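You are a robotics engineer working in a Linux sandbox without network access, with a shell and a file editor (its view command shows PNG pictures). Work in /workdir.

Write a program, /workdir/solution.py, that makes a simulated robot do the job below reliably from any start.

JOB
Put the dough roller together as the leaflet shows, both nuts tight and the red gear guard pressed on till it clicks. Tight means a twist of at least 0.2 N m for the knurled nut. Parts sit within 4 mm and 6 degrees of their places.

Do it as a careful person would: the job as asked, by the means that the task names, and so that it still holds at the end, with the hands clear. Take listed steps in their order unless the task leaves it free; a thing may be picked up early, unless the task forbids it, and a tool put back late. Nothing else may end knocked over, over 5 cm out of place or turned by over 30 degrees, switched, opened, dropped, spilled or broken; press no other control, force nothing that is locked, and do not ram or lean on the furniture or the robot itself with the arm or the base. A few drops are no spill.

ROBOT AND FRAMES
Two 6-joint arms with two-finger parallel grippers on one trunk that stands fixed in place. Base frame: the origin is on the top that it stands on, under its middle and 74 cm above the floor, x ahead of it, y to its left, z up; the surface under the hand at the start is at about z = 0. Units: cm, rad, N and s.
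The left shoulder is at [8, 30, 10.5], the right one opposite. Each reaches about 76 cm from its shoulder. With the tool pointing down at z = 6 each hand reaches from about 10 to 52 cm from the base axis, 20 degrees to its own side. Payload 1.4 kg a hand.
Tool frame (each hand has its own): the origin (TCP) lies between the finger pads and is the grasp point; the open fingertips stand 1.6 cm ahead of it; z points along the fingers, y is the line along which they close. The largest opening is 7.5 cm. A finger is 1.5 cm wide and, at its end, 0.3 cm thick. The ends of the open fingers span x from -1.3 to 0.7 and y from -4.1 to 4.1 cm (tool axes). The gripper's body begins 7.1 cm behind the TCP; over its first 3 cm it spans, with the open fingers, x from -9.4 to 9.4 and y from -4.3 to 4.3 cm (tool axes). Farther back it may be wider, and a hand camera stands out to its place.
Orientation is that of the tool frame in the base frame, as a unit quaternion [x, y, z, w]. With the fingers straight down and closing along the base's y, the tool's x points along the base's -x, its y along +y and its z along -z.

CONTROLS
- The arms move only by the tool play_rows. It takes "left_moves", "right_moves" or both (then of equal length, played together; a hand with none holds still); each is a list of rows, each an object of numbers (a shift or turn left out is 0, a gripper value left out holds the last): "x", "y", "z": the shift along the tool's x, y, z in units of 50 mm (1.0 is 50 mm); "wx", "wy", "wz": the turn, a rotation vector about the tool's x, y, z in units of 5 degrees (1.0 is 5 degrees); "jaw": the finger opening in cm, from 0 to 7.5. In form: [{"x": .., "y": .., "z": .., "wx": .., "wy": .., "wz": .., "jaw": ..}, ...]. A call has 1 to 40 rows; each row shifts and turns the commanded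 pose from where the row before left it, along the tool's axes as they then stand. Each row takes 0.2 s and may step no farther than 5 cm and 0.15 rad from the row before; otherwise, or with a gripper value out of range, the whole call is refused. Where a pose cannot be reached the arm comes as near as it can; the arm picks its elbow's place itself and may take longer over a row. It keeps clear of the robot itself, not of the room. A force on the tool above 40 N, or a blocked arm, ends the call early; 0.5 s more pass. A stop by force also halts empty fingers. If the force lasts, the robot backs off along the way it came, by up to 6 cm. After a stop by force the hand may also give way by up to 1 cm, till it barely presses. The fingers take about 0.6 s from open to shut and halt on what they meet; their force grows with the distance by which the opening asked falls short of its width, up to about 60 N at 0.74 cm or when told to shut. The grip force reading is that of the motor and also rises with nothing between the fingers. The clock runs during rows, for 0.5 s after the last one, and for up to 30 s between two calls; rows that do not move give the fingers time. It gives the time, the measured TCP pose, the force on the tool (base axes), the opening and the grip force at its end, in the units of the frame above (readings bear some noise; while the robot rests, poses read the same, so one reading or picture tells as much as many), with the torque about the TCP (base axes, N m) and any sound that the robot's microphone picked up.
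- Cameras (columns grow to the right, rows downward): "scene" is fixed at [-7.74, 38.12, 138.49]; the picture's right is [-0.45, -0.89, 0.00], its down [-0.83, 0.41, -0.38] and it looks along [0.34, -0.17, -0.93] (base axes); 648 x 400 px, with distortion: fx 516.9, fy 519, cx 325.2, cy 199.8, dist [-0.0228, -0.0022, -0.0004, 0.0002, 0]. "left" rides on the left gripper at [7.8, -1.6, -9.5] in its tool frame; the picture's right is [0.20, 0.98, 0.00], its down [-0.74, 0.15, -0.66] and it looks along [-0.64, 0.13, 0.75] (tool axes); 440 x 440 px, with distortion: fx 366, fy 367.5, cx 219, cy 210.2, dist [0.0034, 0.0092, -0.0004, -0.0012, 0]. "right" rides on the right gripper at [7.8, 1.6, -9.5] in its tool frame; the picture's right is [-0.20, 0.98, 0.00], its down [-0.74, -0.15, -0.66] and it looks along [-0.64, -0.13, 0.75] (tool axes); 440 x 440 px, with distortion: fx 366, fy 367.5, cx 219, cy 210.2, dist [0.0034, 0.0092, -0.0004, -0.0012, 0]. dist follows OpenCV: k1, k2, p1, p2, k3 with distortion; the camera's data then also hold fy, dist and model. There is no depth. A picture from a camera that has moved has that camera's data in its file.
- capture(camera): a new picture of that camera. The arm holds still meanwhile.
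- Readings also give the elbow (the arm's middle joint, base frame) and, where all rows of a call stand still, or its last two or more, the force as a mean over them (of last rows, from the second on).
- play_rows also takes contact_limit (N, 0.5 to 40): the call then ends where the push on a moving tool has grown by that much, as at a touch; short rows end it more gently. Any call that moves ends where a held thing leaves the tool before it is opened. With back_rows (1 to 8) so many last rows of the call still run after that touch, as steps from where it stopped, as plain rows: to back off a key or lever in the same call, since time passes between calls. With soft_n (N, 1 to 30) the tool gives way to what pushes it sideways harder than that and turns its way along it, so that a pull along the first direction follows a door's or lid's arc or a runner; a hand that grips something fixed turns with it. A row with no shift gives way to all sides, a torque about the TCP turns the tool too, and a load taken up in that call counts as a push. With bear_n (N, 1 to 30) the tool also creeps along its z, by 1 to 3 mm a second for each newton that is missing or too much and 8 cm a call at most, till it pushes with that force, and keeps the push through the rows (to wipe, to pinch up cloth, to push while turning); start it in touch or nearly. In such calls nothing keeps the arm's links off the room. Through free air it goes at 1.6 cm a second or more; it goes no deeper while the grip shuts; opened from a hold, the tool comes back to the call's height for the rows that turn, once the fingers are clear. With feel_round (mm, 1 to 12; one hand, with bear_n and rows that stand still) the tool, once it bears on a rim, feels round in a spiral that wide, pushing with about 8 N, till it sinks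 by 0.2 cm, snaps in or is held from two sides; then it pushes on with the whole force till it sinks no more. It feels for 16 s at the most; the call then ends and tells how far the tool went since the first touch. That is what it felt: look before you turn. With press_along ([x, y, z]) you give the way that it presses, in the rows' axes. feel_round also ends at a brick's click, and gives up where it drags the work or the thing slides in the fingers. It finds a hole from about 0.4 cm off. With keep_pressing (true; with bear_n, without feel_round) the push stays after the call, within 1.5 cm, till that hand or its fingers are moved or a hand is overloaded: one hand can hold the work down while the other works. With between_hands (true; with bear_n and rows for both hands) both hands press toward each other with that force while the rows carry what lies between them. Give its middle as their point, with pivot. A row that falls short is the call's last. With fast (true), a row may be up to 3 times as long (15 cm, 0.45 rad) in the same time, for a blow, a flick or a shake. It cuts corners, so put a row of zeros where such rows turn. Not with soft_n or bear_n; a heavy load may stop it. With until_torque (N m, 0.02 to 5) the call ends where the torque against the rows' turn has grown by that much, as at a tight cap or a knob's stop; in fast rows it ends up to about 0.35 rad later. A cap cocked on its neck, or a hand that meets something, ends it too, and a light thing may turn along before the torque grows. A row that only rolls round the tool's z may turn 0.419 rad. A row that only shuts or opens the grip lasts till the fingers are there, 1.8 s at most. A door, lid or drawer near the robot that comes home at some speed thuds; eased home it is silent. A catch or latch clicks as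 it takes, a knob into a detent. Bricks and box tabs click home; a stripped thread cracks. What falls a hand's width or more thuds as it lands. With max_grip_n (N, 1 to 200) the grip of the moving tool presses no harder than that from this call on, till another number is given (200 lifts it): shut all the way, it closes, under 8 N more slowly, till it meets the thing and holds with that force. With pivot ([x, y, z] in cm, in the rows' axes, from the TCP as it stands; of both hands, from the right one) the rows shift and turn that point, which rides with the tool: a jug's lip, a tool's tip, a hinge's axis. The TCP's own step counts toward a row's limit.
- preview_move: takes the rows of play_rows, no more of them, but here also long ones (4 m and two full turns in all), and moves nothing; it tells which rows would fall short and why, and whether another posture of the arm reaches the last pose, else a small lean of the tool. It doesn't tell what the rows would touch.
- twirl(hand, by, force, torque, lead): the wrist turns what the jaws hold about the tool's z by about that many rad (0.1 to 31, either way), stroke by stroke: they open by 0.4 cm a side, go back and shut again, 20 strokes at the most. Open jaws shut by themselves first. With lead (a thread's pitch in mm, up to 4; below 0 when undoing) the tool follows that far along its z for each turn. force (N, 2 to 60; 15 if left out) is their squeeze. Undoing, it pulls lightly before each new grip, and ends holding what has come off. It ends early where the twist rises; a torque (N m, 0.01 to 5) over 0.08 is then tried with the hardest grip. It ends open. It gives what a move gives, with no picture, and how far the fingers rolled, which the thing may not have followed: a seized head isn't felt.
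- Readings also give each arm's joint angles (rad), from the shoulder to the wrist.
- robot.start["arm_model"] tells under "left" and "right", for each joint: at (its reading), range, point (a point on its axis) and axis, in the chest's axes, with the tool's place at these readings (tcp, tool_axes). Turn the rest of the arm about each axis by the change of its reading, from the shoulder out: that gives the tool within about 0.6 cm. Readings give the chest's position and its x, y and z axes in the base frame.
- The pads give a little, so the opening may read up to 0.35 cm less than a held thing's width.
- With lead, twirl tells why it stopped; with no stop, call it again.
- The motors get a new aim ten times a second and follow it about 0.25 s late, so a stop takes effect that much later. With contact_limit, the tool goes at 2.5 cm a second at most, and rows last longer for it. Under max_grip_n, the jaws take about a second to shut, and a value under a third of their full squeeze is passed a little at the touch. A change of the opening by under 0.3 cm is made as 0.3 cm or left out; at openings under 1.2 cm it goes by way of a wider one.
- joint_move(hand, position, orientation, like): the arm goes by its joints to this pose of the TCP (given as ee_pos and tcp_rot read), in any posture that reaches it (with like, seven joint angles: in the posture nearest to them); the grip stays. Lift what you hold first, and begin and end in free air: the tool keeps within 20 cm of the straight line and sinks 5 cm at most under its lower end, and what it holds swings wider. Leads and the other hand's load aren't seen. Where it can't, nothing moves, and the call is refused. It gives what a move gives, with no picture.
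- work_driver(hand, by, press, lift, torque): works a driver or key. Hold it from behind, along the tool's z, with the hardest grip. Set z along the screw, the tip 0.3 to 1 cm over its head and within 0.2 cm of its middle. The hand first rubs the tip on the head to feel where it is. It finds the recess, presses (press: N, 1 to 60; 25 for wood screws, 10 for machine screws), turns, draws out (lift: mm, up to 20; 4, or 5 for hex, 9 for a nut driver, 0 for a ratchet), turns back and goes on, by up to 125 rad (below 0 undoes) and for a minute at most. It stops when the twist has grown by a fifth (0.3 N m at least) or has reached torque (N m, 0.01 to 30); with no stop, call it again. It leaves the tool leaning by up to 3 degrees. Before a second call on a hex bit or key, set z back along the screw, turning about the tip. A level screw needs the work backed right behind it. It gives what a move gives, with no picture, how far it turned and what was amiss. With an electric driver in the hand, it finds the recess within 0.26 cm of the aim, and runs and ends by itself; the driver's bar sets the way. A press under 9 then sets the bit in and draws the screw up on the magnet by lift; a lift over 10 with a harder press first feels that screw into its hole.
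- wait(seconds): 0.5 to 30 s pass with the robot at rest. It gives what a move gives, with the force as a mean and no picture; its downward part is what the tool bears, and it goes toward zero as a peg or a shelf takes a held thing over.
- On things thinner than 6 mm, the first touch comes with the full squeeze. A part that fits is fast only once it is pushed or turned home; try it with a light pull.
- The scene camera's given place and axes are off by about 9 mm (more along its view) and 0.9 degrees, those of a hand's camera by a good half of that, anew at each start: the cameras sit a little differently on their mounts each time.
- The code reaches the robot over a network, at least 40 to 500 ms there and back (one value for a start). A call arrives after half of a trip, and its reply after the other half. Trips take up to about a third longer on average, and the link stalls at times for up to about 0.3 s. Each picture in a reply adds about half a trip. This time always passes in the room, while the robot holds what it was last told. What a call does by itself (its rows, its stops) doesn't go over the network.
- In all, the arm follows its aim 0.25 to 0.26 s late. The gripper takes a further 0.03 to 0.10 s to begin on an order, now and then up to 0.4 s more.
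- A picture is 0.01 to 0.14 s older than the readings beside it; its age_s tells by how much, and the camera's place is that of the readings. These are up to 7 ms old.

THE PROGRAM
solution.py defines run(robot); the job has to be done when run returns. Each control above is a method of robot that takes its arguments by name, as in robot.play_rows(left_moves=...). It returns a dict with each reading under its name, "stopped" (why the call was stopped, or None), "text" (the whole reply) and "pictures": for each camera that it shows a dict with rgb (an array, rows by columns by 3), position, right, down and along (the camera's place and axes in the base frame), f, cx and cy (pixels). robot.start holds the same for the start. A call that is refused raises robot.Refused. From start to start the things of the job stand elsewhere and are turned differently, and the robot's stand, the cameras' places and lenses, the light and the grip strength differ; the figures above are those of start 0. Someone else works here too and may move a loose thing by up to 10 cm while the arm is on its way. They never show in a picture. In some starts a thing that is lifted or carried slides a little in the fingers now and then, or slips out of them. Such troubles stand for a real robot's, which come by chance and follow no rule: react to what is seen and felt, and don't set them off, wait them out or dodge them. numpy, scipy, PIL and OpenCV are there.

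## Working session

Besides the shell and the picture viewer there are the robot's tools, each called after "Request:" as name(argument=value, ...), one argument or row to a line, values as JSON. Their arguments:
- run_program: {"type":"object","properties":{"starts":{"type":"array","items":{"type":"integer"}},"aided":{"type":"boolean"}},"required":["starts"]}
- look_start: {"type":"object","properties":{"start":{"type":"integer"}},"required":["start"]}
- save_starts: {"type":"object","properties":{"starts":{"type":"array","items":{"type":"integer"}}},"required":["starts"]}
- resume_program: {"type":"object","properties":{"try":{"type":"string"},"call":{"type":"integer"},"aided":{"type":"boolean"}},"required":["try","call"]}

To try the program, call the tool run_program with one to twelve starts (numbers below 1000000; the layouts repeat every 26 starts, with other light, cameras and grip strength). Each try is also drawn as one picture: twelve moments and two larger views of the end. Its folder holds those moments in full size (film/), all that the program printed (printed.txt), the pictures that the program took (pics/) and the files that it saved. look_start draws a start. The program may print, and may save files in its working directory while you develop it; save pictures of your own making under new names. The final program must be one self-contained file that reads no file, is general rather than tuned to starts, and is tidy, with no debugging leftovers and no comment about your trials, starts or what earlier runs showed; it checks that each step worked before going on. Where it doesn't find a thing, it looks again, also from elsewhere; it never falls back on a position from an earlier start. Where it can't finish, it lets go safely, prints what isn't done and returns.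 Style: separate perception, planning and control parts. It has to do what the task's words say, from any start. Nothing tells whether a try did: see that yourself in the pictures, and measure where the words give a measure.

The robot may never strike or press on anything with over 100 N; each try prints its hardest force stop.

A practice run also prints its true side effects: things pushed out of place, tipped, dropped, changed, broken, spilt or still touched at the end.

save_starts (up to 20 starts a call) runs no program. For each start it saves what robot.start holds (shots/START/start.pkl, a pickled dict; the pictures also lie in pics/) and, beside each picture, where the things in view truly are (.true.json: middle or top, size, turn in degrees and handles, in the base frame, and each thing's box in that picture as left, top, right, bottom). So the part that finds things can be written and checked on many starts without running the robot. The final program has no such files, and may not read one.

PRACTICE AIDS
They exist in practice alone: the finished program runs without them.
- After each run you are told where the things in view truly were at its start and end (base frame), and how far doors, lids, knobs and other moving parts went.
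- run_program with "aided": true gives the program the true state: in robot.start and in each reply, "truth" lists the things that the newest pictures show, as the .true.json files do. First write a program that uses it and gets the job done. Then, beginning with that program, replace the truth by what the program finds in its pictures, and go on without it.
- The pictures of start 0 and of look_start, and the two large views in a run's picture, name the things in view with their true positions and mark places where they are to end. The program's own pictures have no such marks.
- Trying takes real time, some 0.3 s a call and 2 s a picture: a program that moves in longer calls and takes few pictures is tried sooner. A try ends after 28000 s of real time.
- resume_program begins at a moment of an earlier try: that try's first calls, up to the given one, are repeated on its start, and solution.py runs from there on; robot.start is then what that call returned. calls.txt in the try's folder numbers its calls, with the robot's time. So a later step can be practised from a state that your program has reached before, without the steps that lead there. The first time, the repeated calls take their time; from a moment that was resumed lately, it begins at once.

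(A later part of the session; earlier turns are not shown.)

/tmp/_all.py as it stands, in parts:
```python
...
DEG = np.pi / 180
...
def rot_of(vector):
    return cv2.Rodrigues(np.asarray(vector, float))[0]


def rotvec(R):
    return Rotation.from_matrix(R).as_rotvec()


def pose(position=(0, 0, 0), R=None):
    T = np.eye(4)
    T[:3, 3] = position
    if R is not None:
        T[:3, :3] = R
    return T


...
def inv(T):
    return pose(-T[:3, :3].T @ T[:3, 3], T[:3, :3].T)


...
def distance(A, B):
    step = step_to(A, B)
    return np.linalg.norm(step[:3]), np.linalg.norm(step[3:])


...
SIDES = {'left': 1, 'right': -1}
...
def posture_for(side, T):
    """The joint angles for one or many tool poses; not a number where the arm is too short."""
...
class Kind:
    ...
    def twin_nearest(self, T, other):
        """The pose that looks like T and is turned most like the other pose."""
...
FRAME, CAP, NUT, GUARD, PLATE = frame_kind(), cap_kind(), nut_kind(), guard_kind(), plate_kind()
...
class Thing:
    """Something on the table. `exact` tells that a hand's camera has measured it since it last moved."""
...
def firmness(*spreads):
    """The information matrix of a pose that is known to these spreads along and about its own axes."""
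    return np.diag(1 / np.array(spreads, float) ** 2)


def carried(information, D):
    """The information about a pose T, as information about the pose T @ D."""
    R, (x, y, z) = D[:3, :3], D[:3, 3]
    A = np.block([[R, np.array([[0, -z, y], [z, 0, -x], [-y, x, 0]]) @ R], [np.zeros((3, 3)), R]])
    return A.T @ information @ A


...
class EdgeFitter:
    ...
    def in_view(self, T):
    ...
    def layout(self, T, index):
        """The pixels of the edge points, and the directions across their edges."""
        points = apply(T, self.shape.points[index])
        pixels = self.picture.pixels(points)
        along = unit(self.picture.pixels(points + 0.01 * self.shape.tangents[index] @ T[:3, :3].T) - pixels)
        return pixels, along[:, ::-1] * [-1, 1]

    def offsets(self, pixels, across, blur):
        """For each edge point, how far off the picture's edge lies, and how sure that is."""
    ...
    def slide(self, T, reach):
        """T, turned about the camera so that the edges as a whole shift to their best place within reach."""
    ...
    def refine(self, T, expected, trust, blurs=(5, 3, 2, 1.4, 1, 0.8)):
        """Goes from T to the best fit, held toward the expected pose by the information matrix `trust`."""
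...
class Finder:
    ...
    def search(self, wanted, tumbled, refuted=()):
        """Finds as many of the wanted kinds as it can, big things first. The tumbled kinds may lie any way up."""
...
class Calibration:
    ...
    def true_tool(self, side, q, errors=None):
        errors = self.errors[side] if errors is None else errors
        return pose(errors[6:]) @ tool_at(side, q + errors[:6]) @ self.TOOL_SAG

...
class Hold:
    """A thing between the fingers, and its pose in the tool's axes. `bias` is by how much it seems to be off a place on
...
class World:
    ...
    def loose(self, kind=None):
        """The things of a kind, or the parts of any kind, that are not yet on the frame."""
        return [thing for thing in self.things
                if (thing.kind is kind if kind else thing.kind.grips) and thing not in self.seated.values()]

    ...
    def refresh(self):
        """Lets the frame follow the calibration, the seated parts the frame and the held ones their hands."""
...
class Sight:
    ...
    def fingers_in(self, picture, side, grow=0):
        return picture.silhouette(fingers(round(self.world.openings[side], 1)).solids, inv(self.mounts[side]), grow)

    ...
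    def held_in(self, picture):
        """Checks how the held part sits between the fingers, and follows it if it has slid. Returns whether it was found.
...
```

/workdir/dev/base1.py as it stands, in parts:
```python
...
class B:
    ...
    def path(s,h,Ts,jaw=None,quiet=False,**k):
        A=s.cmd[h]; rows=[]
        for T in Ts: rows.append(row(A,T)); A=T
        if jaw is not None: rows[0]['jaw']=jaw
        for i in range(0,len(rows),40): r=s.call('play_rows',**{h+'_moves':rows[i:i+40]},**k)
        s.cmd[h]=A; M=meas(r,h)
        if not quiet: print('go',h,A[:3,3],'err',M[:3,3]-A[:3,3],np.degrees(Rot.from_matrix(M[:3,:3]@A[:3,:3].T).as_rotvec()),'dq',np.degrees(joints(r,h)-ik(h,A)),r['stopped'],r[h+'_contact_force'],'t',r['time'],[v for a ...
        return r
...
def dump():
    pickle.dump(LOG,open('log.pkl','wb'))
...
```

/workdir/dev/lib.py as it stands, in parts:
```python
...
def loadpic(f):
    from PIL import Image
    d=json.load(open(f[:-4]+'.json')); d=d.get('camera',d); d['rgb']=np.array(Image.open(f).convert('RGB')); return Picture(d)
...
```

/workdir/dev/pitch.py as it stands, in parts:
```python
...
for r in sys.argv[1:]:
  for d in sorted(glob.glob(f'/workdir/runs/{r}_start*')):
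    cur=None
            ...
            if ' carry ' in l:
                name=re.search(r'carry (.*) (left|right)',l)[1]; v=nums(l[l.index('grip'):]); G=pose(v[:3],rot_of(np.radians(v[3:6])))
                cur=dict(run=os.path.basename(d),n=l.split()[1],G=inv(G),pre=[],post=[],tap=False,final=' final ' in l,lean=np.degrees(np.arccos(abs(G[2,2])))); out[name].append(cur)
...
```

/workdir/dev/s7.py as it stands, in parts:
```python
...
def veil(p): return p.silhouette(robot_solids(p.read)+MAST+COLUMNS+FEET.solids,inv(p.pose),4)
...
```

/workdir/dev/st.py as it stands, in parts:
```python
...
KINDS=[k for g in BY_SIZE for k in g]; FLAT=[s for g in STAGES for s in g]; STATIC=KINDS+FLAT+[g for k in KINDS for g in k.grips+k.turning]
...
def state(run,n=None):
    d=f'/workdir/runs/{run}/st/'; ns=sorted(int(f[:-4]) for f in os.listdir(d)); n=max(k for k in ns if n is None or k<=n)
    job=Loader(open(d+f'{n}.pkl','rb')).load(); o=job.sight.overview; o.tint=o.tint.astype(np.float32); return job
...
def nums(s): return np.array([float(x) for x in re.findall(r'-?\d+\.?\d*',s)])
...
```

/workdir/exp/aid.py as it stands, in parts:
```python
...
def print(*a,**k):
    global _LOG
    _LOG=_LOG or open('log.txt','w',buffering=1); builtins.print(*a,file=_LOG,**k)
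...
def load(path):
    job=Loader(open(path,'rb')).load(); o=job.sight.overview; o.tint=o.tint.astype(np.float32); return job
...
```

```bash
cd /workdir; awk '/^== #297 /,0' runs/043_start135/log.txt | grep -av "tap\|^     off" | tail -n +30 | cut -c1-150 | head -40; cat src/i_grips.py
```

```text
  #346 held True 0.71/101 [  0.13   0.06   3.24  94.42 -99.2  -46.22]
  #348 held True 0.67/122 [  0.13   0.06   3.24  94.42 -99.2  -46.22]
  #349 felt miss [-0.03  0.03 -0.59] [-1.2  1.2 -3.1]
  #350 held True 0.69/128 [  0.13   0.06   3.24  94.42 -99.2  -46.22]
  #352 held True 0.67/148 [  0.13   0.06   3.24  94.42 -99.2  -46.22]
  #354 held True 0.65/147 [  0.13   0.06   3.24  94.42 -99.2  -46.22]
  #356 held True 0.68/234 [  0.16   0.06   3.18  94.76 -99.1  -45.61]
  #358 held True 0.71/239 [  0.16   0.06   3.18  94.76 -99.1  -45.61]
  #360 held True 0.71/236 [  0.16   0.06   3.18  94.76 -99.1  -45.61]
  #362 held True 0.73/217 [  0.16   0.06   3.18  94.76 -99.1  -45.61]
  #363 l {'contact_limit': 8} STOP:row 3 (left hand): touch [54.5, 8.85, 11.64] F [0.0, 0.4, -0.8] M [-0.04, -0.03, 0.03] o 2.35 
  #364 l {'contact_limit': 8} STOP:row 4 (left hand): touch [54.56, 8.84, 11.22] F [1.4, -1.5, 1.4] M [0.07, 0.1, 0.16] o 2.35 
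  #365 l {'contact_limit': 8} STOP:row 4 (left hand): touch [54.54, 8.82, 11.21] F [1.0, -0.5, 0.9] M [0.04, 0.05, 0.14] o 2.35 
  #366 held True 0.72/103 [  0.31   0.06   3.23  92.36 -96.91 -48.14]
  #368 held True 0.70/106 [  0.31   0.06   3.23  92.36 -96.91 -48.14]
  #369 felt miss [ 0.01 -0.1  -1.2 ] [-0.1  0.7 -2.3]
Setback: the short bearing does not go in
  #369 free_hands False
  #370 felt miss [-0.2   0.12 -0.39] [-0.1  0.2 -1.4]
Setback: no free spot for the short bearing
  #370 free_hands False
Setback: no free spot for the short bearing
  #371 free_hands False
  #372 felt miss [-0.24  0.02  0.64] [-4.5  3.4 -5.2]
Setback: no free spot for the short bearing
  #372 free_hands True
  #373 l {'contact_limit': 6} STOP:row 3 (left hand): touch [53.66, 9.1, 20.56] F [0.3, 0.0, -1.3] M [0.01, 0.02, 0.0] o 2.35 
  #374 l {'contact_limit': 6} STOP:row 2 (left hand): touch [53.42, 9.27, 20.06] F [-1.0, 0.9, -1.2] M [0.02, 0.02, 0.0] o 2.35 
  #375 l {'contact_limit': 6} STOP:row 3 (left hand): touch [53.11, 9.47, 19.44] F [-3.9, 3.2, -3.8] M [0.0, -0.01, 0.02] o 2.35 
  #376 l {'contact_limit': 6} STOP:row 3 (left hand): touch [52.93, 9.61, 18.94] F [-1.3, 0.7, -1.2] M [0.03, 0.05, 0.0] o 2.35 
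  #377 l {'contact_limit': 6} STOP:row 2 (left hand): touch [52.58, 9.69, 18.41] F [-0.9, 0.1, -1.1] M [0.03, 0.02, -0.03] o 2.35 
  #378 l {}  [52.64, 9.61, 18.54] F [-0.4, 1.1, -1.1] M [0.02, 0.05, -0.04] o 3.25 {'heard': 'thud'}
SAVED 380 t942 cpu 177
  #383 frame l 0.60/1073 [56.5 15.4 -0.  90.   0.1]
  #385 frame l 0.61/1042 [56.4 15.4  0.  90.   0. ]
  #387 recognise short bearing False 0.24/443 UNFACED [ 54.6   9.2  16.7 -90.6   7.1] 
  #389 recognise short bearing False 0.28/468 UNFACED [ 54.6   9.2  16.7 -90.6   7.1] 
  #389 - short bearing [ 54.6   9.2  16.7 -90.6   7.1]
Setback: the short bearing is not where it was
  #389 free_hands False


# ======================================================================================
# Planning: grips, and stops on the table where no single grip will do
# ======================================================================================

APPROACH = 3.2
TIGHT_GAP, EASY_GAP = 0.8, 1.8


def backed_off(T, distance=APPROACH):
    """The tool drawn back upward, along the faces of the fingers."""
    return shifted(T, distance * unit(UP - T[2, 1] * T[:3, 1]))


def opened(width, gap):
    return min(FULL_OPENING, width + gap)


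@functools.lru_cache(20)
def turning_grips(kind):
    """Those of a kind's turning grips in which it stays clear of the palm and the camera."""
    return [grip for grip in kind.turning if all(
        kind.shape.depth(apply(grip.pose, hand_skin(side, round(opened(grip.width, EASY_GAP), 1), 0.9))).min() > 0.3 for side in SIDES)]


@dataclass(eq=False)
class Hop:
    """One carry of a thing, toward a step's seat or to it: the thing's pose before and after, as the grip takes it,
    and the cost of all the carries that it needs."""
    thing: Thing
    step: Step
    side: str
    grip: Grip
    start: np.ndarray
    goal: np.ndarray
    final: bool
    cost: float


class GripPlanner:
    """Finds the cheapest chain of carries that brings a thing to a step's seat. The places of a chain are where the
    thing is, its seat, and stops on the table. Each has a pose in which the thing is taken and one in which it is left;
    they differ where it is left aslant, to settle by itself."""

    START, SEAT = 0, 1
    TAKE, LEAVE = 0, 1
    HOP_COST, DEAD_END = 2.5, 100.0

    def __init__(self, world, thing, step, dislike=lambda side, grip: 0, must_stop=False):
        self.world, self.thing, self.step, self.kind = world, thing, step, thing.kind
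        to_come = world.due_before(self.kind)
        self.must_stop = must_stop or bool(to_come)
        self.upright = self.kind.is_upright(thing.pose)
        self.grips = [(side, grip) for side in SIDES for grip in self.kind.grips + ([] if self.upright else turning_grips(self.kind))]
        self.grips += [(side, Grip(inv(hold.pose), hold.width, 0.0)) for side, hold in world.holds.items() if hold and hold.thing is thing]
        self.dislike = np.array([self.HOP_COST + grip.cost + dislike(side, grip) for side, grip in self.grips])
        self.now = self.surroundings()
        self.later = self.surroundings(to_come=to_come) if to_come else self.now
        self.twins, self.checked = np.array(self.kind.twins), set()
        self.seat_way = [world.frame.pose[:3, :3] @ shift for shift in step.way]
        self.places = np.array([[thing.pose] * 2, [world.frame.pose @ step.seat] * 2])
        self.costs = np.full((2, 2, len(self.grips), len(self.twins)), np.inf)
        self.costs[self.SEAT, self.LEAVE] = self.reach_costs(self.places[1:, 0], self.seat_way)[0]
        if world.is_held(thing):
            self.costs[self.START, self.TAKE, -1, 0] = 0
            self.checked.add((self.START, self.TAKE, len(self.grips) - 1, 0))
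        else:
            self.costs[self.START, self.TAKE] = self.reach_costs(self.places[:1, 0], [APPROACH * UP], min(0, thing.lowest))[0]

    def surroundings(self, without=(), to_come=()):
        return {side: Surroundings(self.world, side, [self.thing, *without], True, to_come) for side in SIDES}

    def reach_costs(self, poses, way, floor=0.0):
        """For each of the thing's poses, each grip and each twin, how awkward it is for the arm; infinite if impossible."""
        tools = poses[:, None, None] @ (self.twins[None] @ np.array([grip.pose for _, grip in self.grips])[:, None])
        costs = np.full(tools.shape[:3], np.inf)
        for side in SIDES:
            out = np.linalg.norm(tools[..., :2, 3] - shoulder(side)[:2], axis=-1)
            likely = np.array([name == side for name, _ in self.grips])[:, None] & (tools[..., 2, 2] < 0.1) & (out < 72)
            T = tools[likely]
            low = [(T[:, 2, :3] @ points.T).min(-1) + T[:, 2, 3] - floor for points in (hand_outline(side), fingers(3.0).corners)]
            likely[likely] = (low[0] > 0.3) & (low[1] > -0.3)
            T = tools[likely]
            along = [(T, SLIGHT_LEAN / 2)] + [(pose(shift) @ T, SLIGHT_LEAN) for shift in way]
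            room, leaning = (np.min([self.world.leeway(side, postures_near(self.world, side, poses, share * lean))
                                     for poses, lean in along], 0) for share in (0, 1))
            cost = np.interp(room, (-0.05, 0.02, 0.07, 0.2), (5.0, 2.5, 0.6, 0)) + 2 * T[:, 2, 1] ** 2
            costs[likely] = np.where(leaning > LEAST_LEEWAY, cost + (np.maximum(0, np.abs(out[likely] - 30) - 10) / 20) ** 2, np.inf)
        return costs

    def room(self, around, place, action, index, twin):
        """How much room the hand has to spare when it takes or leaves the thing at a place, and the cost of its being little."""
        side, grip = self.grips[index]
        T = self.places[place, action] @ self.twins[twin] @ grip.pose
        tools = [T, backed_off(T, APPROACH / 2), backed_off(T)]
        if place == self.SEAT:
            tools = [shifted(T, UP * self.step.glides)] + [shifted(T, share * shift) for shift in self.seat_way for share in (0.5, 1)]
        postures, opening = postures_near(self.world, side, np.array(tools)), opened(grip.width, TIGHT_GAP)
        own = around[side].own_gaps(postures, opening).min() if self.world.leeway(side, postures).min() > 0 else -np.inf
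        if own < -0.9:
            return own, np.inf
        gaps = functools.partial(around[side].thing_gaps, spacing=0.35, loaded=False, floor=-np.inf)
        room, cost = gaps(postures, opening).min(), 4 * max(0, 1.2 - own, 1.2 - 3 * own)
        if place == self.SEAT:
            room = min(room, gaps(postures[:1], grip.width)[0], around[side].pin_gap(tools[0], opening) + 0.05)
            room -= 0.3 if self.kind is GUARD else 0.08
            return min(own, room), np.inf if room < -0.2 else cost + (6 - 20 * room) * (room < 0)
        return min(own, room - 0.15), np.inf if room < 0.15 else cost + 4 * max(0, 0.55 - room)

    def room_to_take(self, around, enough):
        """The most room that any grip has where the thing lies, up to what is enough."""
        best, costs = -np.inf, self.costs[self.START, self.TAKE] + self.dislike[:, None]
        for flat in np.argsort(costs, None)[:np.isfinite(costs).sum()]:
            best = max(best, self.room(around, self.START, self.TAKE, *np.unravel_index(flat, costs.shape))[0])
            if best >= enough:
                return enough
        return best

    def add_stops(self, count):
        """Adds free places on the table at which the thing can be put down and gripped anew."""
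        random, shape, spots = self.world.dice(len(self.places)), self.kind.shape, self.world.spots
        rests = self.kind.rests[:1] if self.upright else self.kind.rests[:1] * 3 + self.kind.rests
        slants = [np.eye(3)] + ([] if self.upright or shape.radius > 5 else [turn(s * 15 * DEG) for turn in (rot_x, rot_y) for s in BOTH])
        pairs = np.array([[rest] + lying(shape, slant @ rest[:3, :3]) for rest in rests for slant in slants])
        off_robot = np.min([np.linalg.norm((spots - foot)[:, :2], axis=1) for foot in (*map(shoulder, SIDES), 0)], 0)
        spots = spots[(depth_within(self.world.outline, spots) > shape.radius + 5) & (off_robot > shape.radius + 14)]
        stops = np.array([flat_pose(*spot[:2], random.uniform(-np.pi, np.pi)) @ pairs[random.integers(len(pairs))]
                          for spot in spots[random.integers(len(spots), size=4 * count)]])
        stops = stops[self.later['left'].space.gaps(placed(part_skin(self.kind, 1.5), stops[:, 0])) >= 2.5][:count]
        if len(stops):
            take = self.reach_costs(stops[:, self.TAKE], [APPROACH * UP])
            leave = self.reach_costs(stops[:, self.LEAVE], [APPROACH * UP]) if len(slants) > 1 else take
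            way = sum(np.linalg.norm(stops[:, 0, :2, 3] - end[:2, 3], axis=1) for end in self.places[:2, 0]) / 100
            self.places = np.vstack([self.places, stops])
            self.costs = np.vstack([self.costs, np.stack([take, leave + way[:, None, None]], 1)])

    def cheapest(self, costs):
        """The cheapest chain, clear or not, as its cost and its carries (grip, from place, to place). One that does
        not get to the seat costs DEAD_END more."""
        take, leave = costs[:, self.TAKE] + self.dislike, costs[:, self.LEAVE]
        onward = [self.DEAD_END * (np.arange(len(take)) != self.SEAT)]
        for _ in range(3):
            onward.append(np.minimum(onward[-1], (take + (leave + onward[-1][:, None]).min(0)).min(1)))
        place, total, chain = self.START, None, []
        for ahead in onward[::-1]:
            options = take[place] + leave + ahead[:, None]
            if self.must_stop and not chain:
                options[self.SEAT] = np.inf
            to, index = np.unravel_index(options.argmin(), options.shape)
            chain.append((index, place, to))
            place, total = to, total or options.min()
            if to == self.SEAT or total >= self.DEAD_END:
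                break
        return total, chain

    def first_hop(self):
        """The first carry of the cheapest chain for which the hand has room throughout."""
        least = self.costs.min(-1)
        while True:
            total, chain = self.cheapest(least)
            if not np.isfinite(total):
                return None
            uses = [(place, action, index, self.costs[place, action, index].argmin())
                    for index, *places in chain for action, place in enumerate(places)]
            for use in uses:
                extra = 0 if use in self.checked else self.room(self.now if use[0] == self.START else self.later, *use)[1]
                self.checked.add(use)
                if extra:
                    self.costs[use] += extra
                    least[use[:3]] = self.costs[use[:3]].min()
                    break
            else:
                start, goal = (self.places[place, action] @ self.twins[twin] for place, action, _, twin in uses[:2])
                return Hop(self.thing, self.step, *self.grips[uses[0][2]], start, goal, uses[1][0] == self.SEAT, total)


def best_hop(planners):
    """The best first carry that any of the planners finds, looking for stops on the table only if they are needed."""
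    for count, good_enough in ((0, 2 * GripPlanner.HOP_COST + 0.8), (200, 12.0), (600, np.inf)):
        for planner in planners if count else ():
            planner.add_stops(count)
        hop = min(filter(None, (planner.first_hop() for planner in planners)), key=lambda hop: hop.cost, default=None)
        if hop and hop.cost < good_enough:
            break
    return hop


def about_to_be_shut_in(world):
    """A loose part that can be gripped now, but hardly once the parts that come before it are on the frame."""
    for thing in world.loose():
        if np.linalg.norm(thing.middle - world.frame.middle) < 30 and world.due_before(thing.kind):
            planner = GripPlanner(world, thing, world.open_steps(thing.kind)[0])
            later = planner.room_to_take(planner.later, 0.4)
            if later < 0.4 and planner.room_to_take(planner.now, 0.6) > max(0, later + 0.1):
                return thing
    return None


def crowding(world, thing):
    """A loose part that leaves the hand no room to grip the thing."""
    planner = GripPlanner(world, thing, world.open_steps(thing.kind)[0])
    near = [other for other in world.loose() if other is not thing and np.linalg.norm(other.middle - thing.middle) < 20]
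    near.sort(key=lambda other: np.linalg.norm(other.middle - thing.middle))
    return next((other for other in near if planner.room_to_take(planner.surroundings([other]), 0.1) > 0), None)


def has_room(world, side, T, without=()):
    """Whether the hand, as far open as it now is, can be at the tool pose T."""
    around, opening = Surroundings(world, side, without, alone=True), round(world.openings[side], 1)
    gap = min(around.space.gaps(apply(T, hand_skin(side, opening, 0.35))), around.pin_gap(T, opening) - 0.05)
    return gap > -0.3 and world.leeway(side, postures_near(world, side, T[None], 2 * SLIGHT_LEAN))[0] > 0


def widest_opening(world, side, thing, T, width):
    """How far the fingers may be open on their way down to the tool pose T."""
    postures = postures_near(world, side, np.array([T, backed_off(T, APPROACH / 2)]))
    around = Surroundings(world, side, [thing], alone=True)
    for gap in (EASY_GAP, (EASY_GAP + TIGHT_GAP) / 2):
        if world.leeway(side, postures).min() > 0 and around.gaps(postures, opened(width, gap), 0.35, floor=-1).min() > 0.3 \
                and around.own_gaps(postures, opened(width, gap)).min() > 1:
            return opened(width, gap)
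    return opened(width, TIGHT_GAP)


def lifted_gaps(thing, others, heights):
    """How far a thing stays from others when it is lifted by each of the heights."""
    poses = [shifted(thing.pose, UP * height) for height in heights]
    return Space([other.bulk for other in others if other is not thing]).gaps(placed(part_skin(thing.kind, 0.5), poses))


def lying_on(world, thing):
    """A loose part that would come along or fall if the thing were lifted."""
    return next((other for other in world.loose() if lifted_gaps(thing, [other], np.arange(0.7, 4, 0.3)).min() < -0.12), None)


def lift_to_clear(world, thing):
    """How far a thing has to be lifted straight up to be free of the frame and all else."""
    heights = np.arange(APPROACH - 0.3, 10)
    return heights[(lifted_gaps(thing, world.things, heights) > 0.35).argmax()]


def circling(world, side, nut, T, place):
    """The tool's poses round a nut's axis, clockwise from T, and at which of them the arm can be."""
    tools = np.array([turned(T, place, a) for a in np.arange(60) * -6 * DEG])
    postures = world.calibration.posture(side, tools)
    fine = world.leeway(side, postures) > 0.04
    if fine.any():
        around = Surroundings(world, side, [nut], alone=True)
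        opening = opened(NUT_WIDTH, TIGHT_GAP)
        fine[fine] = (around.gaps(postures[fine], opening, 0.5, loaded=False) > 0.15) & (around.own_gaps(postures[fine], opening) > 0.8)
    return tools, fine


def longest_stroke(world, side, nut):
    """The tool's poses, counted from the nut's place, for the longest clockwise stroke that a grip allows."""
    best, best_score, place = [], -np.inf, nut.pose[:3, 3]
    for grip in NUT.grips:
        tools, fine = circling(world, side, nut, pose(place) @ grip.pose, place)
        for first in np.flatnonzero(fine & ~np.roll(fine, 1)):
            count = np.roll(fine, -first).argmin()
            if count - 2 * grip.cost > best_score:
                best, best_score = pose(-place) @ np.roll(tools, -first, 0)[:count], count - 2 * grip.cost
    return best
```

```bash
cd /workdir/dev && ls ../runs | sed 's/_start.*//' | uniq -c | tail -8 | tr '\n' ' '; ls ../runs/035_start75/pics | wc -l; cat > heldset.py <<'E'
"""heldset.py RUNS: collects every carry's in-hand pictures for replay -> heldset.pkl"""
from st import *
out=[]
for r in sys.argv[1:]:
  for d in sorted(glob.glob(f'/workdir/runs/{r}_start*')):
    cur=None; run=os.path.basename(d)
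    caps=[int(l.split()[0]) for l in open(f'{d}/calls.txt') if 'capture' in l]
    fs=[f for f in sorted(glob.glob(f'{d}/pics/*.png'),key=lambda f:int(os.path.basename(f).split('_')[0])) if not os.path.basename(f).startswith('000')]
    for l in open(d+'/log.txt',errors='ignore'):
        if l.startswith('=='):
            cur=None
            if ' carry ' in l:
                m=re.search(r'carry (.*) (left|right)',l); v=nums(l[l.index('grip'):]); G=pose(v[:3],rot_of(np.radians(v[3:6])))
                cur=dict(run=run,n=int(l.split()[1][1:]),name=m[1],side=m[2],G=inv(G),width=v[6],shots=[],tap=False,final=' final ' in l,ok=True,lean=np.degrees(np.arccos(abs(G[2,2])))); out.append(cur)
        elif cur and l.startswith('Setback'): cur['ok']=False; cur['why']=l[9:].strip(); cur=None
        elif cur and ' tap' in l: cur['tap']=True
        elif cur and ' held ' in l and l.startswith('  #'):
            v=nums(l[l.index('['):]); n=int(l.split()[0][1:])
            cur['shots'].append(dict(n=n,file=fs[caps.index(n)],H=pose(v[:3],rot_of(np.radians(v[3:]))),tap=cur['tap']))
out=[c for c in out if c['shots']]
pickle.dump(out,open('heldset.pkl','wb')); print(len(out),sum(len(c['shots']) for c in out))
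E
python heldset.py 035 036 038 043; cat lib.py | head -30; sed -n 1,115p ../src/f_world.py
```

```text
      9 032       1 033       1 034       9 035       9 036       8 037       9 038       9 043 482
"""dev: loads the src modules as one namespace, plus log helpers"""
import glob,pickle,sys,json,time,os
os.environ.setdefault('OMP_NUM_THREADS','1'); os.environ.setdefault('OPENBLAS_NUM_THREADS','1')
import types,linecache
_src=''.join(open(f).read() for f in sorted(glob.glob('/workdir/src/*.py')))
open('/tmp/_all.py','w').write(_src)
exec(compile(_src,'/tmp/_all.py','exec'),globals())
sys.path.insert(0,'/workdir/dev')
from zoom import tile
np.set_printoptions(precision=3,suppress=True,linewidth=200)
def meas(r,h): return pose(r[h+'_ee_pos'],Rotation.from_quat(r[h+'_tcp_rot']).as_matrix())
def qread(r,h): return np.array(r[h+'_joint angles'])[[0,1,3,4,5,6]]
def loadlog(d):
    L=pickle.load(open(glob.glob(f'/workdir/runs/{d}*/log.pkl')[0],'rb')); out=[]; last=L[0][2]; prev=last
    for k,(n,a,r) in enumerate(L):
        if 'left_ee_pos' in r: prev=last; last=r
        for h,s in (r.get('pictures') or {}).items():
            p=Picture(s); p.hand=h; p.read=last; p.prev=prev; p.truth=r.get('truth'); p.k=k; p.run=d; out.append(p)
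    return out
def draw(pic,items,sc=2,boxx=None,every=1,base=None):
    im=cv2.resize((255*((pic.rgb if base is None else base)[...,::-1]/255.)**0.8).astype(np.uint8),None,fx=sc,fy=sc,interpolation=cv2.INTER_CUBIC)
    for it in items:
        sh,T=it[:2]; f=EdgeFitter(pic,sh,it[2] if len(it)>2 else ()); i=f.in_view(T)[::every]
        if not len(i): continue
        uv,n=f.layout(T,i); d,w=f.offsets(uv,n,1.0)
        for (u,v),ww in zip((uv+.5)*sc-.5,w): cv2.circle(im,(int(u*16),int(v*16)),12,(0,255,0) if ww>.4 else (0,0,255),-1,cv2.LINE_AA,4)
    if boxx is not None: x0,y0,x1,y1=[int(max(0,b)*sc) for b in boxx]; im=im[y0:y1,x0:x1]
    return im
def closeup(p,sh,T,size=300,items=None,pad=8):
    uv=p.pixels(apply(T,sh.corners)); c=(uv.min(0)+uv.max(0))/2; r=min(p.size.min()/2,np.ptp(uv,axis=0).max()/2+pad); c=np.clip(c,r,p.size-r)


# ======================================================================================
# What is known
# ======================================================================================

class Setback(Exception):
    """Something did not work out; the job takes stock and tries again in another way."""


class Lost(Setback):
    """A part is no longer where it was; the job takes stock and goes after it."""


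@dataclass(eq=False)
class Hold:
    """A thing between the fingers, and its pose in the tool's axes. `bias` is by how much it seems to be off a place on
    the frame when it is truly there."""
    thing: Thing
    pose: np.ndarray
    width: float
    bias: np.ndarray = field(default_factory=lambda: np.zeros(3))


class World:
    """What is known about the robot and the things around it. `seated` tells which thing each step has put on the frame,
    `slack` how far those that are not yet fast stand above their seats, `strayed` where a part of a kind was lost,
    and `spots` where the bare table is within reach."""

    def __init__(self):
        self.calibration = Calibration()
        self.things, self.seated, self.slack, self.strayed = [], {}, {}, {}
        self.postures, self.openings, self.holds = {}, {}, dict.fromkeys(SIDES)
        self.outline, self.spots, self.setbacks = None, None, 0

    def dice(self, seed=0):
        """Random numbers for planning, which come out differently after each setback."""
        return np.random.default_rng([seed, self.setbacks])

    @property
    def frame(self):
        return next((thing for thing in self.things if thing.kind is FRAME), None)

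    def tool(self, side):
        return self.calibration.true_tool(side, self.postures[side])

    def leeway(self, side, postures):
        """The leeway of joints that read like this, whether their stops are met as they read or as they truly stand."""
        return np.minimum(leeway(postures), leeway(postures + self.calibration.errors[side][:6]) + 0.03)

    def seat(self, step):
        return shifted(self.frame.pose @ step.seat, UP * self.slack.get(step, 0))

    def is_done(self, step):
        return step in self.seated and step not in self.slack

    def open_steps(self, kind):
        return [step for stage in STAGES for step in stage if step.kind is kind and step not in self.seated]

    def due_before(self, kind):
        """The parts that are yet to go on the frame before those of a kind do, as they will sit there."""
        earlier = itertools.takewhile(lambda stage: stage[0].kind is not kind, STAGES)
        return [Thing(step.kind, self.seat(step)) for stage in earlier for step in stage if step not in self.seated]

    def is_held(self, thing):
        return any(hold and hold.thing is thing for hold in self.holds.values())

    def is_on_base(self, thing):
        """Whether a part has fallen on the frame's base."""
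        over = self.frame and depth_within(apply(self.frame.pose, BASE_CORNERS)[:, :2], thing.middle) > 0
        return bool(over and thing.kind.grips and thing.lowest < BASE_TOP + 0.8)

    def loose(self, kind=None):
        """The things of a kind, or the parts of any kind, that are not yet on the frame."""
        return [thing for thing in self.things
                if (thing.kind is kind if kind else thing.kind.grips) and thing not in self.seated.values()]

    def missing(self):
        return [kind for group in BY_SIZE for kind in group for _ in range(kind.count - sum(t.kind is kind for t in self.things))]

    def add(self, kind, T):
        self.things.append(Thing(kind, T))
        if kind is FRAME:
            self.calibration.start_over(T)
            self.refresh()

    def set_in(self, step, thing):
        self.seated[step] = thing
        if step.kind is NUT:
            self.slack[step] = step.catch

    def unseat(self, step):
        self.slack.pop(step, None)
        return self.seated.pop(step)

    def lose(self, thing):
        self.things.remove(thing)
        self.strayed[thing.kind] = thing.middle

    def drop(self, side):
        """Takes it that the held thing has fallen straight down, until a picture tells better."""
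        thing, self.holds[side] = self.holds[side].thing, None
        thing.pose, thing.exact = shifted(thing.pose, -UP * thing.lowest), False
        thing.pose = shifted(thing.pose, UP * BASE_TOP * self.is_on_base(thing))
        self.strayed[thing.kind] = thing.middle

    def refresh(self):
        """Lets the frame follow the calibration, the seated parts the frame and the held ones their hands."""
        if self.frame:
            self.frame.pose = self.calibration.frame
            for step, thing in self.seated.items():
                thing.pose = self.seat(step)
        for side, hold in self.holds.items():
            if hold:
                hold.thing.pose = self.tool(side) @ hold.poseTraceback (most recent call last):
  File "/workdir/dev/heldset.py", line 19, in <module>
    cur['shots'].append(dict(n=n,file=fs[caps.index(n)],H=pose(v[:3],rot_of(np.radians(v[3:]))),tap=cur['tap']))
                                         ~~~~~~~~~~^^^
ValueError: 184 is not in list
```

```bash
cd /workdir/dev && sed -i "s/        elif cur and ' held ' in l and l.startswith('  #'):/        elif cur and re.match(r'  #\\\\d+ held ',l) and int(l.split()[0][1:]) in caps:/" heldset.py && python heldset.py 035 036 038 043; for d in ../runs/0{35,36,38,43}_start*; do a=$(grep -c capture $d/calls.txt); b=$(ls $d/pics/*.png | grep -vc /000_); [ $a != $b ] && echo $d $a $b; done; grep -n "class Shape" -A62 ../src/a_geometry.py
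```

```text
524 3439
175:class Shape:
176-    """A rigid body made of convex solids, with points spread along the edges that a picture shows."""
177-
178-    def __init__(self, solids, marks=(), spacing=0.15, like=None):
179-        self.solids = solids
180-        self.corners = np.vstack([s.corners for s in solids])
181-        self.low, self.high = self.corners.min(0), self.corners.max(0)
182-        self.middle = (self.low + self.high) / 2
183-        self.radius = np.linalg.norm(self.corners - self.middle, axis=1).max()
184-        starts, ends, sides, drawn = [], [], [], []
185-        for s in solids:
186-            count = len(s.low)
187-            starts += [s.low, s.high, s.low]
188-            ends += [np.roll(s.low, -1, 0), np.roll(s.high, -1, 0), s.high]
189-            beside = np.stack([np.roll(s.normals[:count], 1, 0), s.normals[:count]], 1)
190-            sides += [np.zeros((2 * count, 2, 3)), beside * s.smooth]
191-            drawn += [False] * (3 * count)
192-        for outline in marks:
193-            starts.append(outline)
194-            ends.append(np.roll(outline, -1, 0))
195-            sides.append(np.zeros((len(outline), 2, 3)))
196-            drawn += [True] * len(outline)
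197-        starts, ends, sides = np.vstack(starts), np.vstack(ends), np.vstack(sides)
198-        spans = ends - starts
199-        if like is None:
200-            counts = np.maximum(1, np.round(np.linalg.norm(spans, axis=1) / spacing)).astype(int)
201-            edge = np.repeat(np.arange(len(counts)), counts)
202-            share = np.concatenate([(np.arange(n) + 0.5) / n for n in counts])
203-            true = np.array(drawn)[edge] | self._on_edge(
204-                starts[edge] + share[:, None] * spans[edge], unit(spans[edge]), sides[edge].any((1, 2)))
205-            self.edge, self.share = edge[true], share[true]
206-        else:
207-            self.edge, self.share = like.edge, like.share
208-        self.points = starts[self.edge] + self.share[:, None] * spans[self.edge]
209-        self.tangents = unit(spans[self.edge])
210-        self.sides = sides[self.edge]
211-        self.smooth = self.sides.any((1, 2))
212-
213-    def _on_edge(self, points, tangents, smooth):
214-        """False where an edge of one solid is buried in the body or lies in a flat face of it."""
215-        u = unit(np.cross(tangents, [0.31, 0.57, 0.76]))
216-        v = np.cross(tangents, u)
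217-        inside = np.zeros(len(points), int)
218-        for a in np.arange(16) * np.pi / 8:
219-            inside += self.depth(points + 0.01 * (np.cos(a) * u + np.sin(a) * v)) < 0
220-        return (inside < 15) & (smooth | (inside != 8))
221-
222-    def depth(self, points):
223-        return np.min([s.depth(points) for s in self.solids], 0)
224-
225-    def cast(self, eye, rays):
226-        """For each ray from the eye, the multiple at which it meets the body, and which solid it meets."""
227-        nearest, which = np.full(len(rays), np.inf), np.full(len(rays), -1)
228-        ways = unit(rays)
229-        for k, s in enumerate(self.solids):
230-            to = s.middle - eye
231-            near = np.flatnonzero(to @ to - (ways @ to) ** 2 < s.radius ** 2)
232-            if len(near):
233-                t = s.entry(eye, rays[near])
234-                closer = t < nearest[near]
235-                nearest[near[closer]], which[near[closer]] = t[closer], k
236-        return nearest, which
237-
```

```bash
cd /workdir/dev && cat > replay.py <<'E'
"""replay.py VARIANT NAMES: replays held_in variants on the saved in-hand pictures -> /tmp/rep_VARIANT.pkl"""
from st import *
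from scipy.spatial.distance import cdist
import multiprocessing as mp
cv2.setNumThreads(1)
SET=pickle.load(open('heldset.pkl','rb'))
def pic_of(c,s,job):
    p=loadpic(s['file']); p.side=side=c['side']; S=job.sight
    q=posture_for(side,p.pose@inv(S.given[side])); job.world.postures[side]=q; job.world.openings[side]=c['width']-0.03
    p.pose=job.world.calibration.true_tool(side,q)@S.mounts[side]
    p.veil=S.fingers_in(p,side,3); p.veil[385:]=1
    return p
def setup(c):
    job=state(c['run'],c['n']); w=job.world; kind=[k for k in KINDS if k.name==c['name']][0]
    for t in w.loose(kind): w.things.remove(t)
    thing=Thing(kind,np.eye(4)); w.things.append(thing); G=c['G'].copy()
    H0=c['shots'][0]['H']
    if distance(H0,G)[0]<0.4 and distance(H0,G)[1]<2*DEG: G=H0.copy()
    w.holds={s:None for s in SIDES}; w.holds[c['side']]=Hold(thing,G,c['width'])
    return job
def one(a):
    c,variant=a; job=setup(c); out=[]; import variants
    for s in c['shots'][:14]:
        p=pic_of(c,s,job); job.world.refresh()
        r=getattr(variants,variant)(job.sight,p); out.append((job.world.holds[c['side']].pose.copy(),r))
    return out
if __name__=='__main__':
    v=sys.argv[1]; names=sys.argv[2].split(',')
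    cs=[c for c in SET if any(n in c['name'] for n in names) or names==['all']]
    with mp.Pool(2) as P: res=P.map(one,[(c,v) for c in cs],4)
    f=f'/tmp/rep_{v}.pkl'; old=pickle.load(open(f,'rb')) if os.path.exists(f) else {}
    old.update({(c['run'],c['n']):r for c,r in zip(cs,res)}); pickle.dump(old,open(f,'wb'))
E
cat > variants.py <<'E'
import sys
globals().update({k:v for k,v in vars(sys.modules['lib']).items() if not k.startswith('__')})
from scipy.spatial.distance import cdist
def old(self,picture): return self.held_in(picture)
def evidence(f,T,lam=0.3):
    index=f.in_view(T)
    if len(index)<10: return 0,0
    pixels,across=f.layout(T,index)
    share=1/np.exp(-cdist(pixels,pixels,'sqeuclidean')/4.5).sum(1)
    return share@(f.offsets(pixels,across,0.8)[1]-lam),share.sum()
def fair(self,picture,lam=0.3,per=0.0):
    hold, mount = self.world.holds[picture.side], self.mounts[picture.side]
    fitter, T = self.fitter(picture, hold.thing), inv(mount) @ hold.pose
    tight,trust = (carried(firmness(0.4, 0.05, 0.3, 0.01, t, 0.01), hold.pose) for t in (0.01,0.1))
    weight, gain = (10, 0.12) if hold.thing.kind is PLATE else (1, 0.03)
    best = fitter.refine(T, T, firmness(*[1e-5] * 6), (0.8,)); e,n=evidence(fitter,T,lam); slid=fitter.slide(T,40)
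    for fit, margin in ((fitter.refine(T, T, weight * trust, (3, 2, 1.4, 1, 0.8)), 0.03),
                        (fitter.refine(slid, T, tight, (6, 4, 3, 2, 1.4, 1, 0.8)), gain),
                        (fitter.refine(slid, T, trust, (6, 4, 3, 2, 1.4, 1, 0.8)), gain)):
        e2,n2=evidence(fitter,fit.pose,lam); e2-=per*n2*distance(fit.pose,T)[1]/DEG
        if fit.support > 0.35 and e2>e+margin*n:
            best, hold.pose, e, n = fit, hold.thing.kind.twin_nearest(mount @ fit.pose, hold.pose), e2, n2
    self.world.refresh()
    return best.support > 0.3
def fair2(s,p): return fair(s,p,0.3,0.005)
E
cat > repshow.py <<'E'
from st import *
SET=pickle.load(open('heldset.pkl','rb')); R={v:pickle.load(open(f'/tmp/rep_{v}.pkl','rb')) for v in sys.argv[2:]}
def pit(H,G): return np.degrees(rotvec(H[:3,:3]@G[:3,:3].T))[1]
for name in sys.argv[1].split(','):
    cs=[c for c in SET if c['name']==name and c['final'] and not c['shots'][0]['tap'] and all((c['run'],c['n']) in r for r in R.values())]
    for c in cs:
        c['k']=k=min(13,max(i for i,s in enumerate(c['shots']) if not s['tap']))
        c['p']={'log':[pit(s['H'],c['G']) for s in c['shots'][:14]],**{v:[pit(H,c['G']) for H,_ in r[c['run'],c['n']]] for v,r in R.items()}}
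    print(name,len(cs),{v:np.percentile([abs(c['p'][v][c['k']]) for c in cs],[50,90,97,100]).round(1).tolist() for v in ['log',*R]})
    for c in cs:
        last=list(R)[-1]; d=max(distance(s['H'],H)[0] for s,(H,_) in zip(c['shots'][:c['k']+1][-1:],R[last][c['run'],c['n']][c['k']:]))
        if max(abs(p[c['k']]) for p in c['p'].values())>3.5 or d>0.3:
            print('  ',c['run'][:3]+'_'+c['run'][9:],c['n'],'L%.0f'%c['lean'],'n%d'%len(c['shots']),'ok' if c['ok'] else 'FAIL','d%.2f'%d,' | '.join(' '.join('%.0f'%x for x in p[:c['k']+3]) for p in c['p'].values()))
E
time python replay.py fair bearing; time python replay.py fair2 bearing; python repshow.py "short bearing,tall bearing" fair fair2
```

```text
short bearing 81 {'log': [0.8, 3.3, 9.2, 17.8], 'fair': [0.7, 1.6, 2.1, 5.4], 'fair2': [0.8, 1.6, 2.4, 5.4]}
   035_52 46 L30 n9 ok d0.00 2 5 5 5 5 6 | 2 5 5 5 5 5 | 2 5 5 5 5 5
   036_109 21 L30 n24 FAIL d0.27 9 11 11 11 11 11 | -1 -2 -2 -2 -2 -2 | -1 -2 -2 -2 -2 -2
   038_127 43 L30 n10 ok d0.20 1 1 4 4 4 4 4 | 1 1 1 1 1 1 1 | 1 1 1 1 1 1 1
   038_72 21 L0 n5 FAIL d0.01 -1 -5 -5 -5 -5 | -1 -5 -5 -5 -5 | -1 -5 -5 -5 -5
   043_135 47 L40 n25 FAIL d0.28 7 7 7 7 7 | -0 0 1 1 1 | -0 -0 1 1 1
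   043_135 120 L40 n27 FAIL d0.33 1 6 6 6 6 6 6 | 1 1 1 1 1 1 1 | 1 1 1 1 1 1 1
   043_135 297 L40 n30 FAIL d0.19 1 1 8 11 11 11 11 | 1 1 1 1 1 1 1 | 1 1 1 1 1 1 1
   043_80 52 L30 n27 FAIL d0.38 5 5 15 18 18 18 18 | 1 1 1 1 1 1 1 | 1 1 1 1 1 1 1
tall bearing 70 {'log': [0.9, 3.0, 3.7, 4.6], 'fair': [0.8, 1.5, 2.0, 3.5], 'fair2': [0.7, 1.5, 2.0, 3.5]}
   035_75 190 L30 n9 ok d0.13 2 2 5 5 5 5 5 | 2 2 2 2 2 2 2 | 2 2 2 2 2 2 2
   035_76 179 L10 n5 ok d0.00 0 -3 -3 -3 -3 | 0 -4 -4 -4 -4 | 0 -4 -4 -4 -4
   036_101 227 L30 n8 ok d0.15 1 1 4 4 4 4 | 1 1 1 1 1 1 | 1 1 1 1 1 1
   038_135 153 L30 n9 ok d0.18 -0 -0 4 4 4 4 4 | -0 -0 -0 -0 -0 -0 -0 | -0 -0 -0 -0 -0 -0 -0
real	3m28.228s
user	6m25.740s
sys	0m11.095s

real	4m2.943s
user	7m26.967s
sys	0m14.626s
```

```bash
cd /workdir/dev && time python replay.py fair cap,plate,guard,nut,roll; python repshow.py "cap,nut,plate,guard,plain roll,handwheel roll" fair
```

```text
Still running in the background as job /tmp/bash_jobs.1000/664c64b35400 (pid 16664).
```

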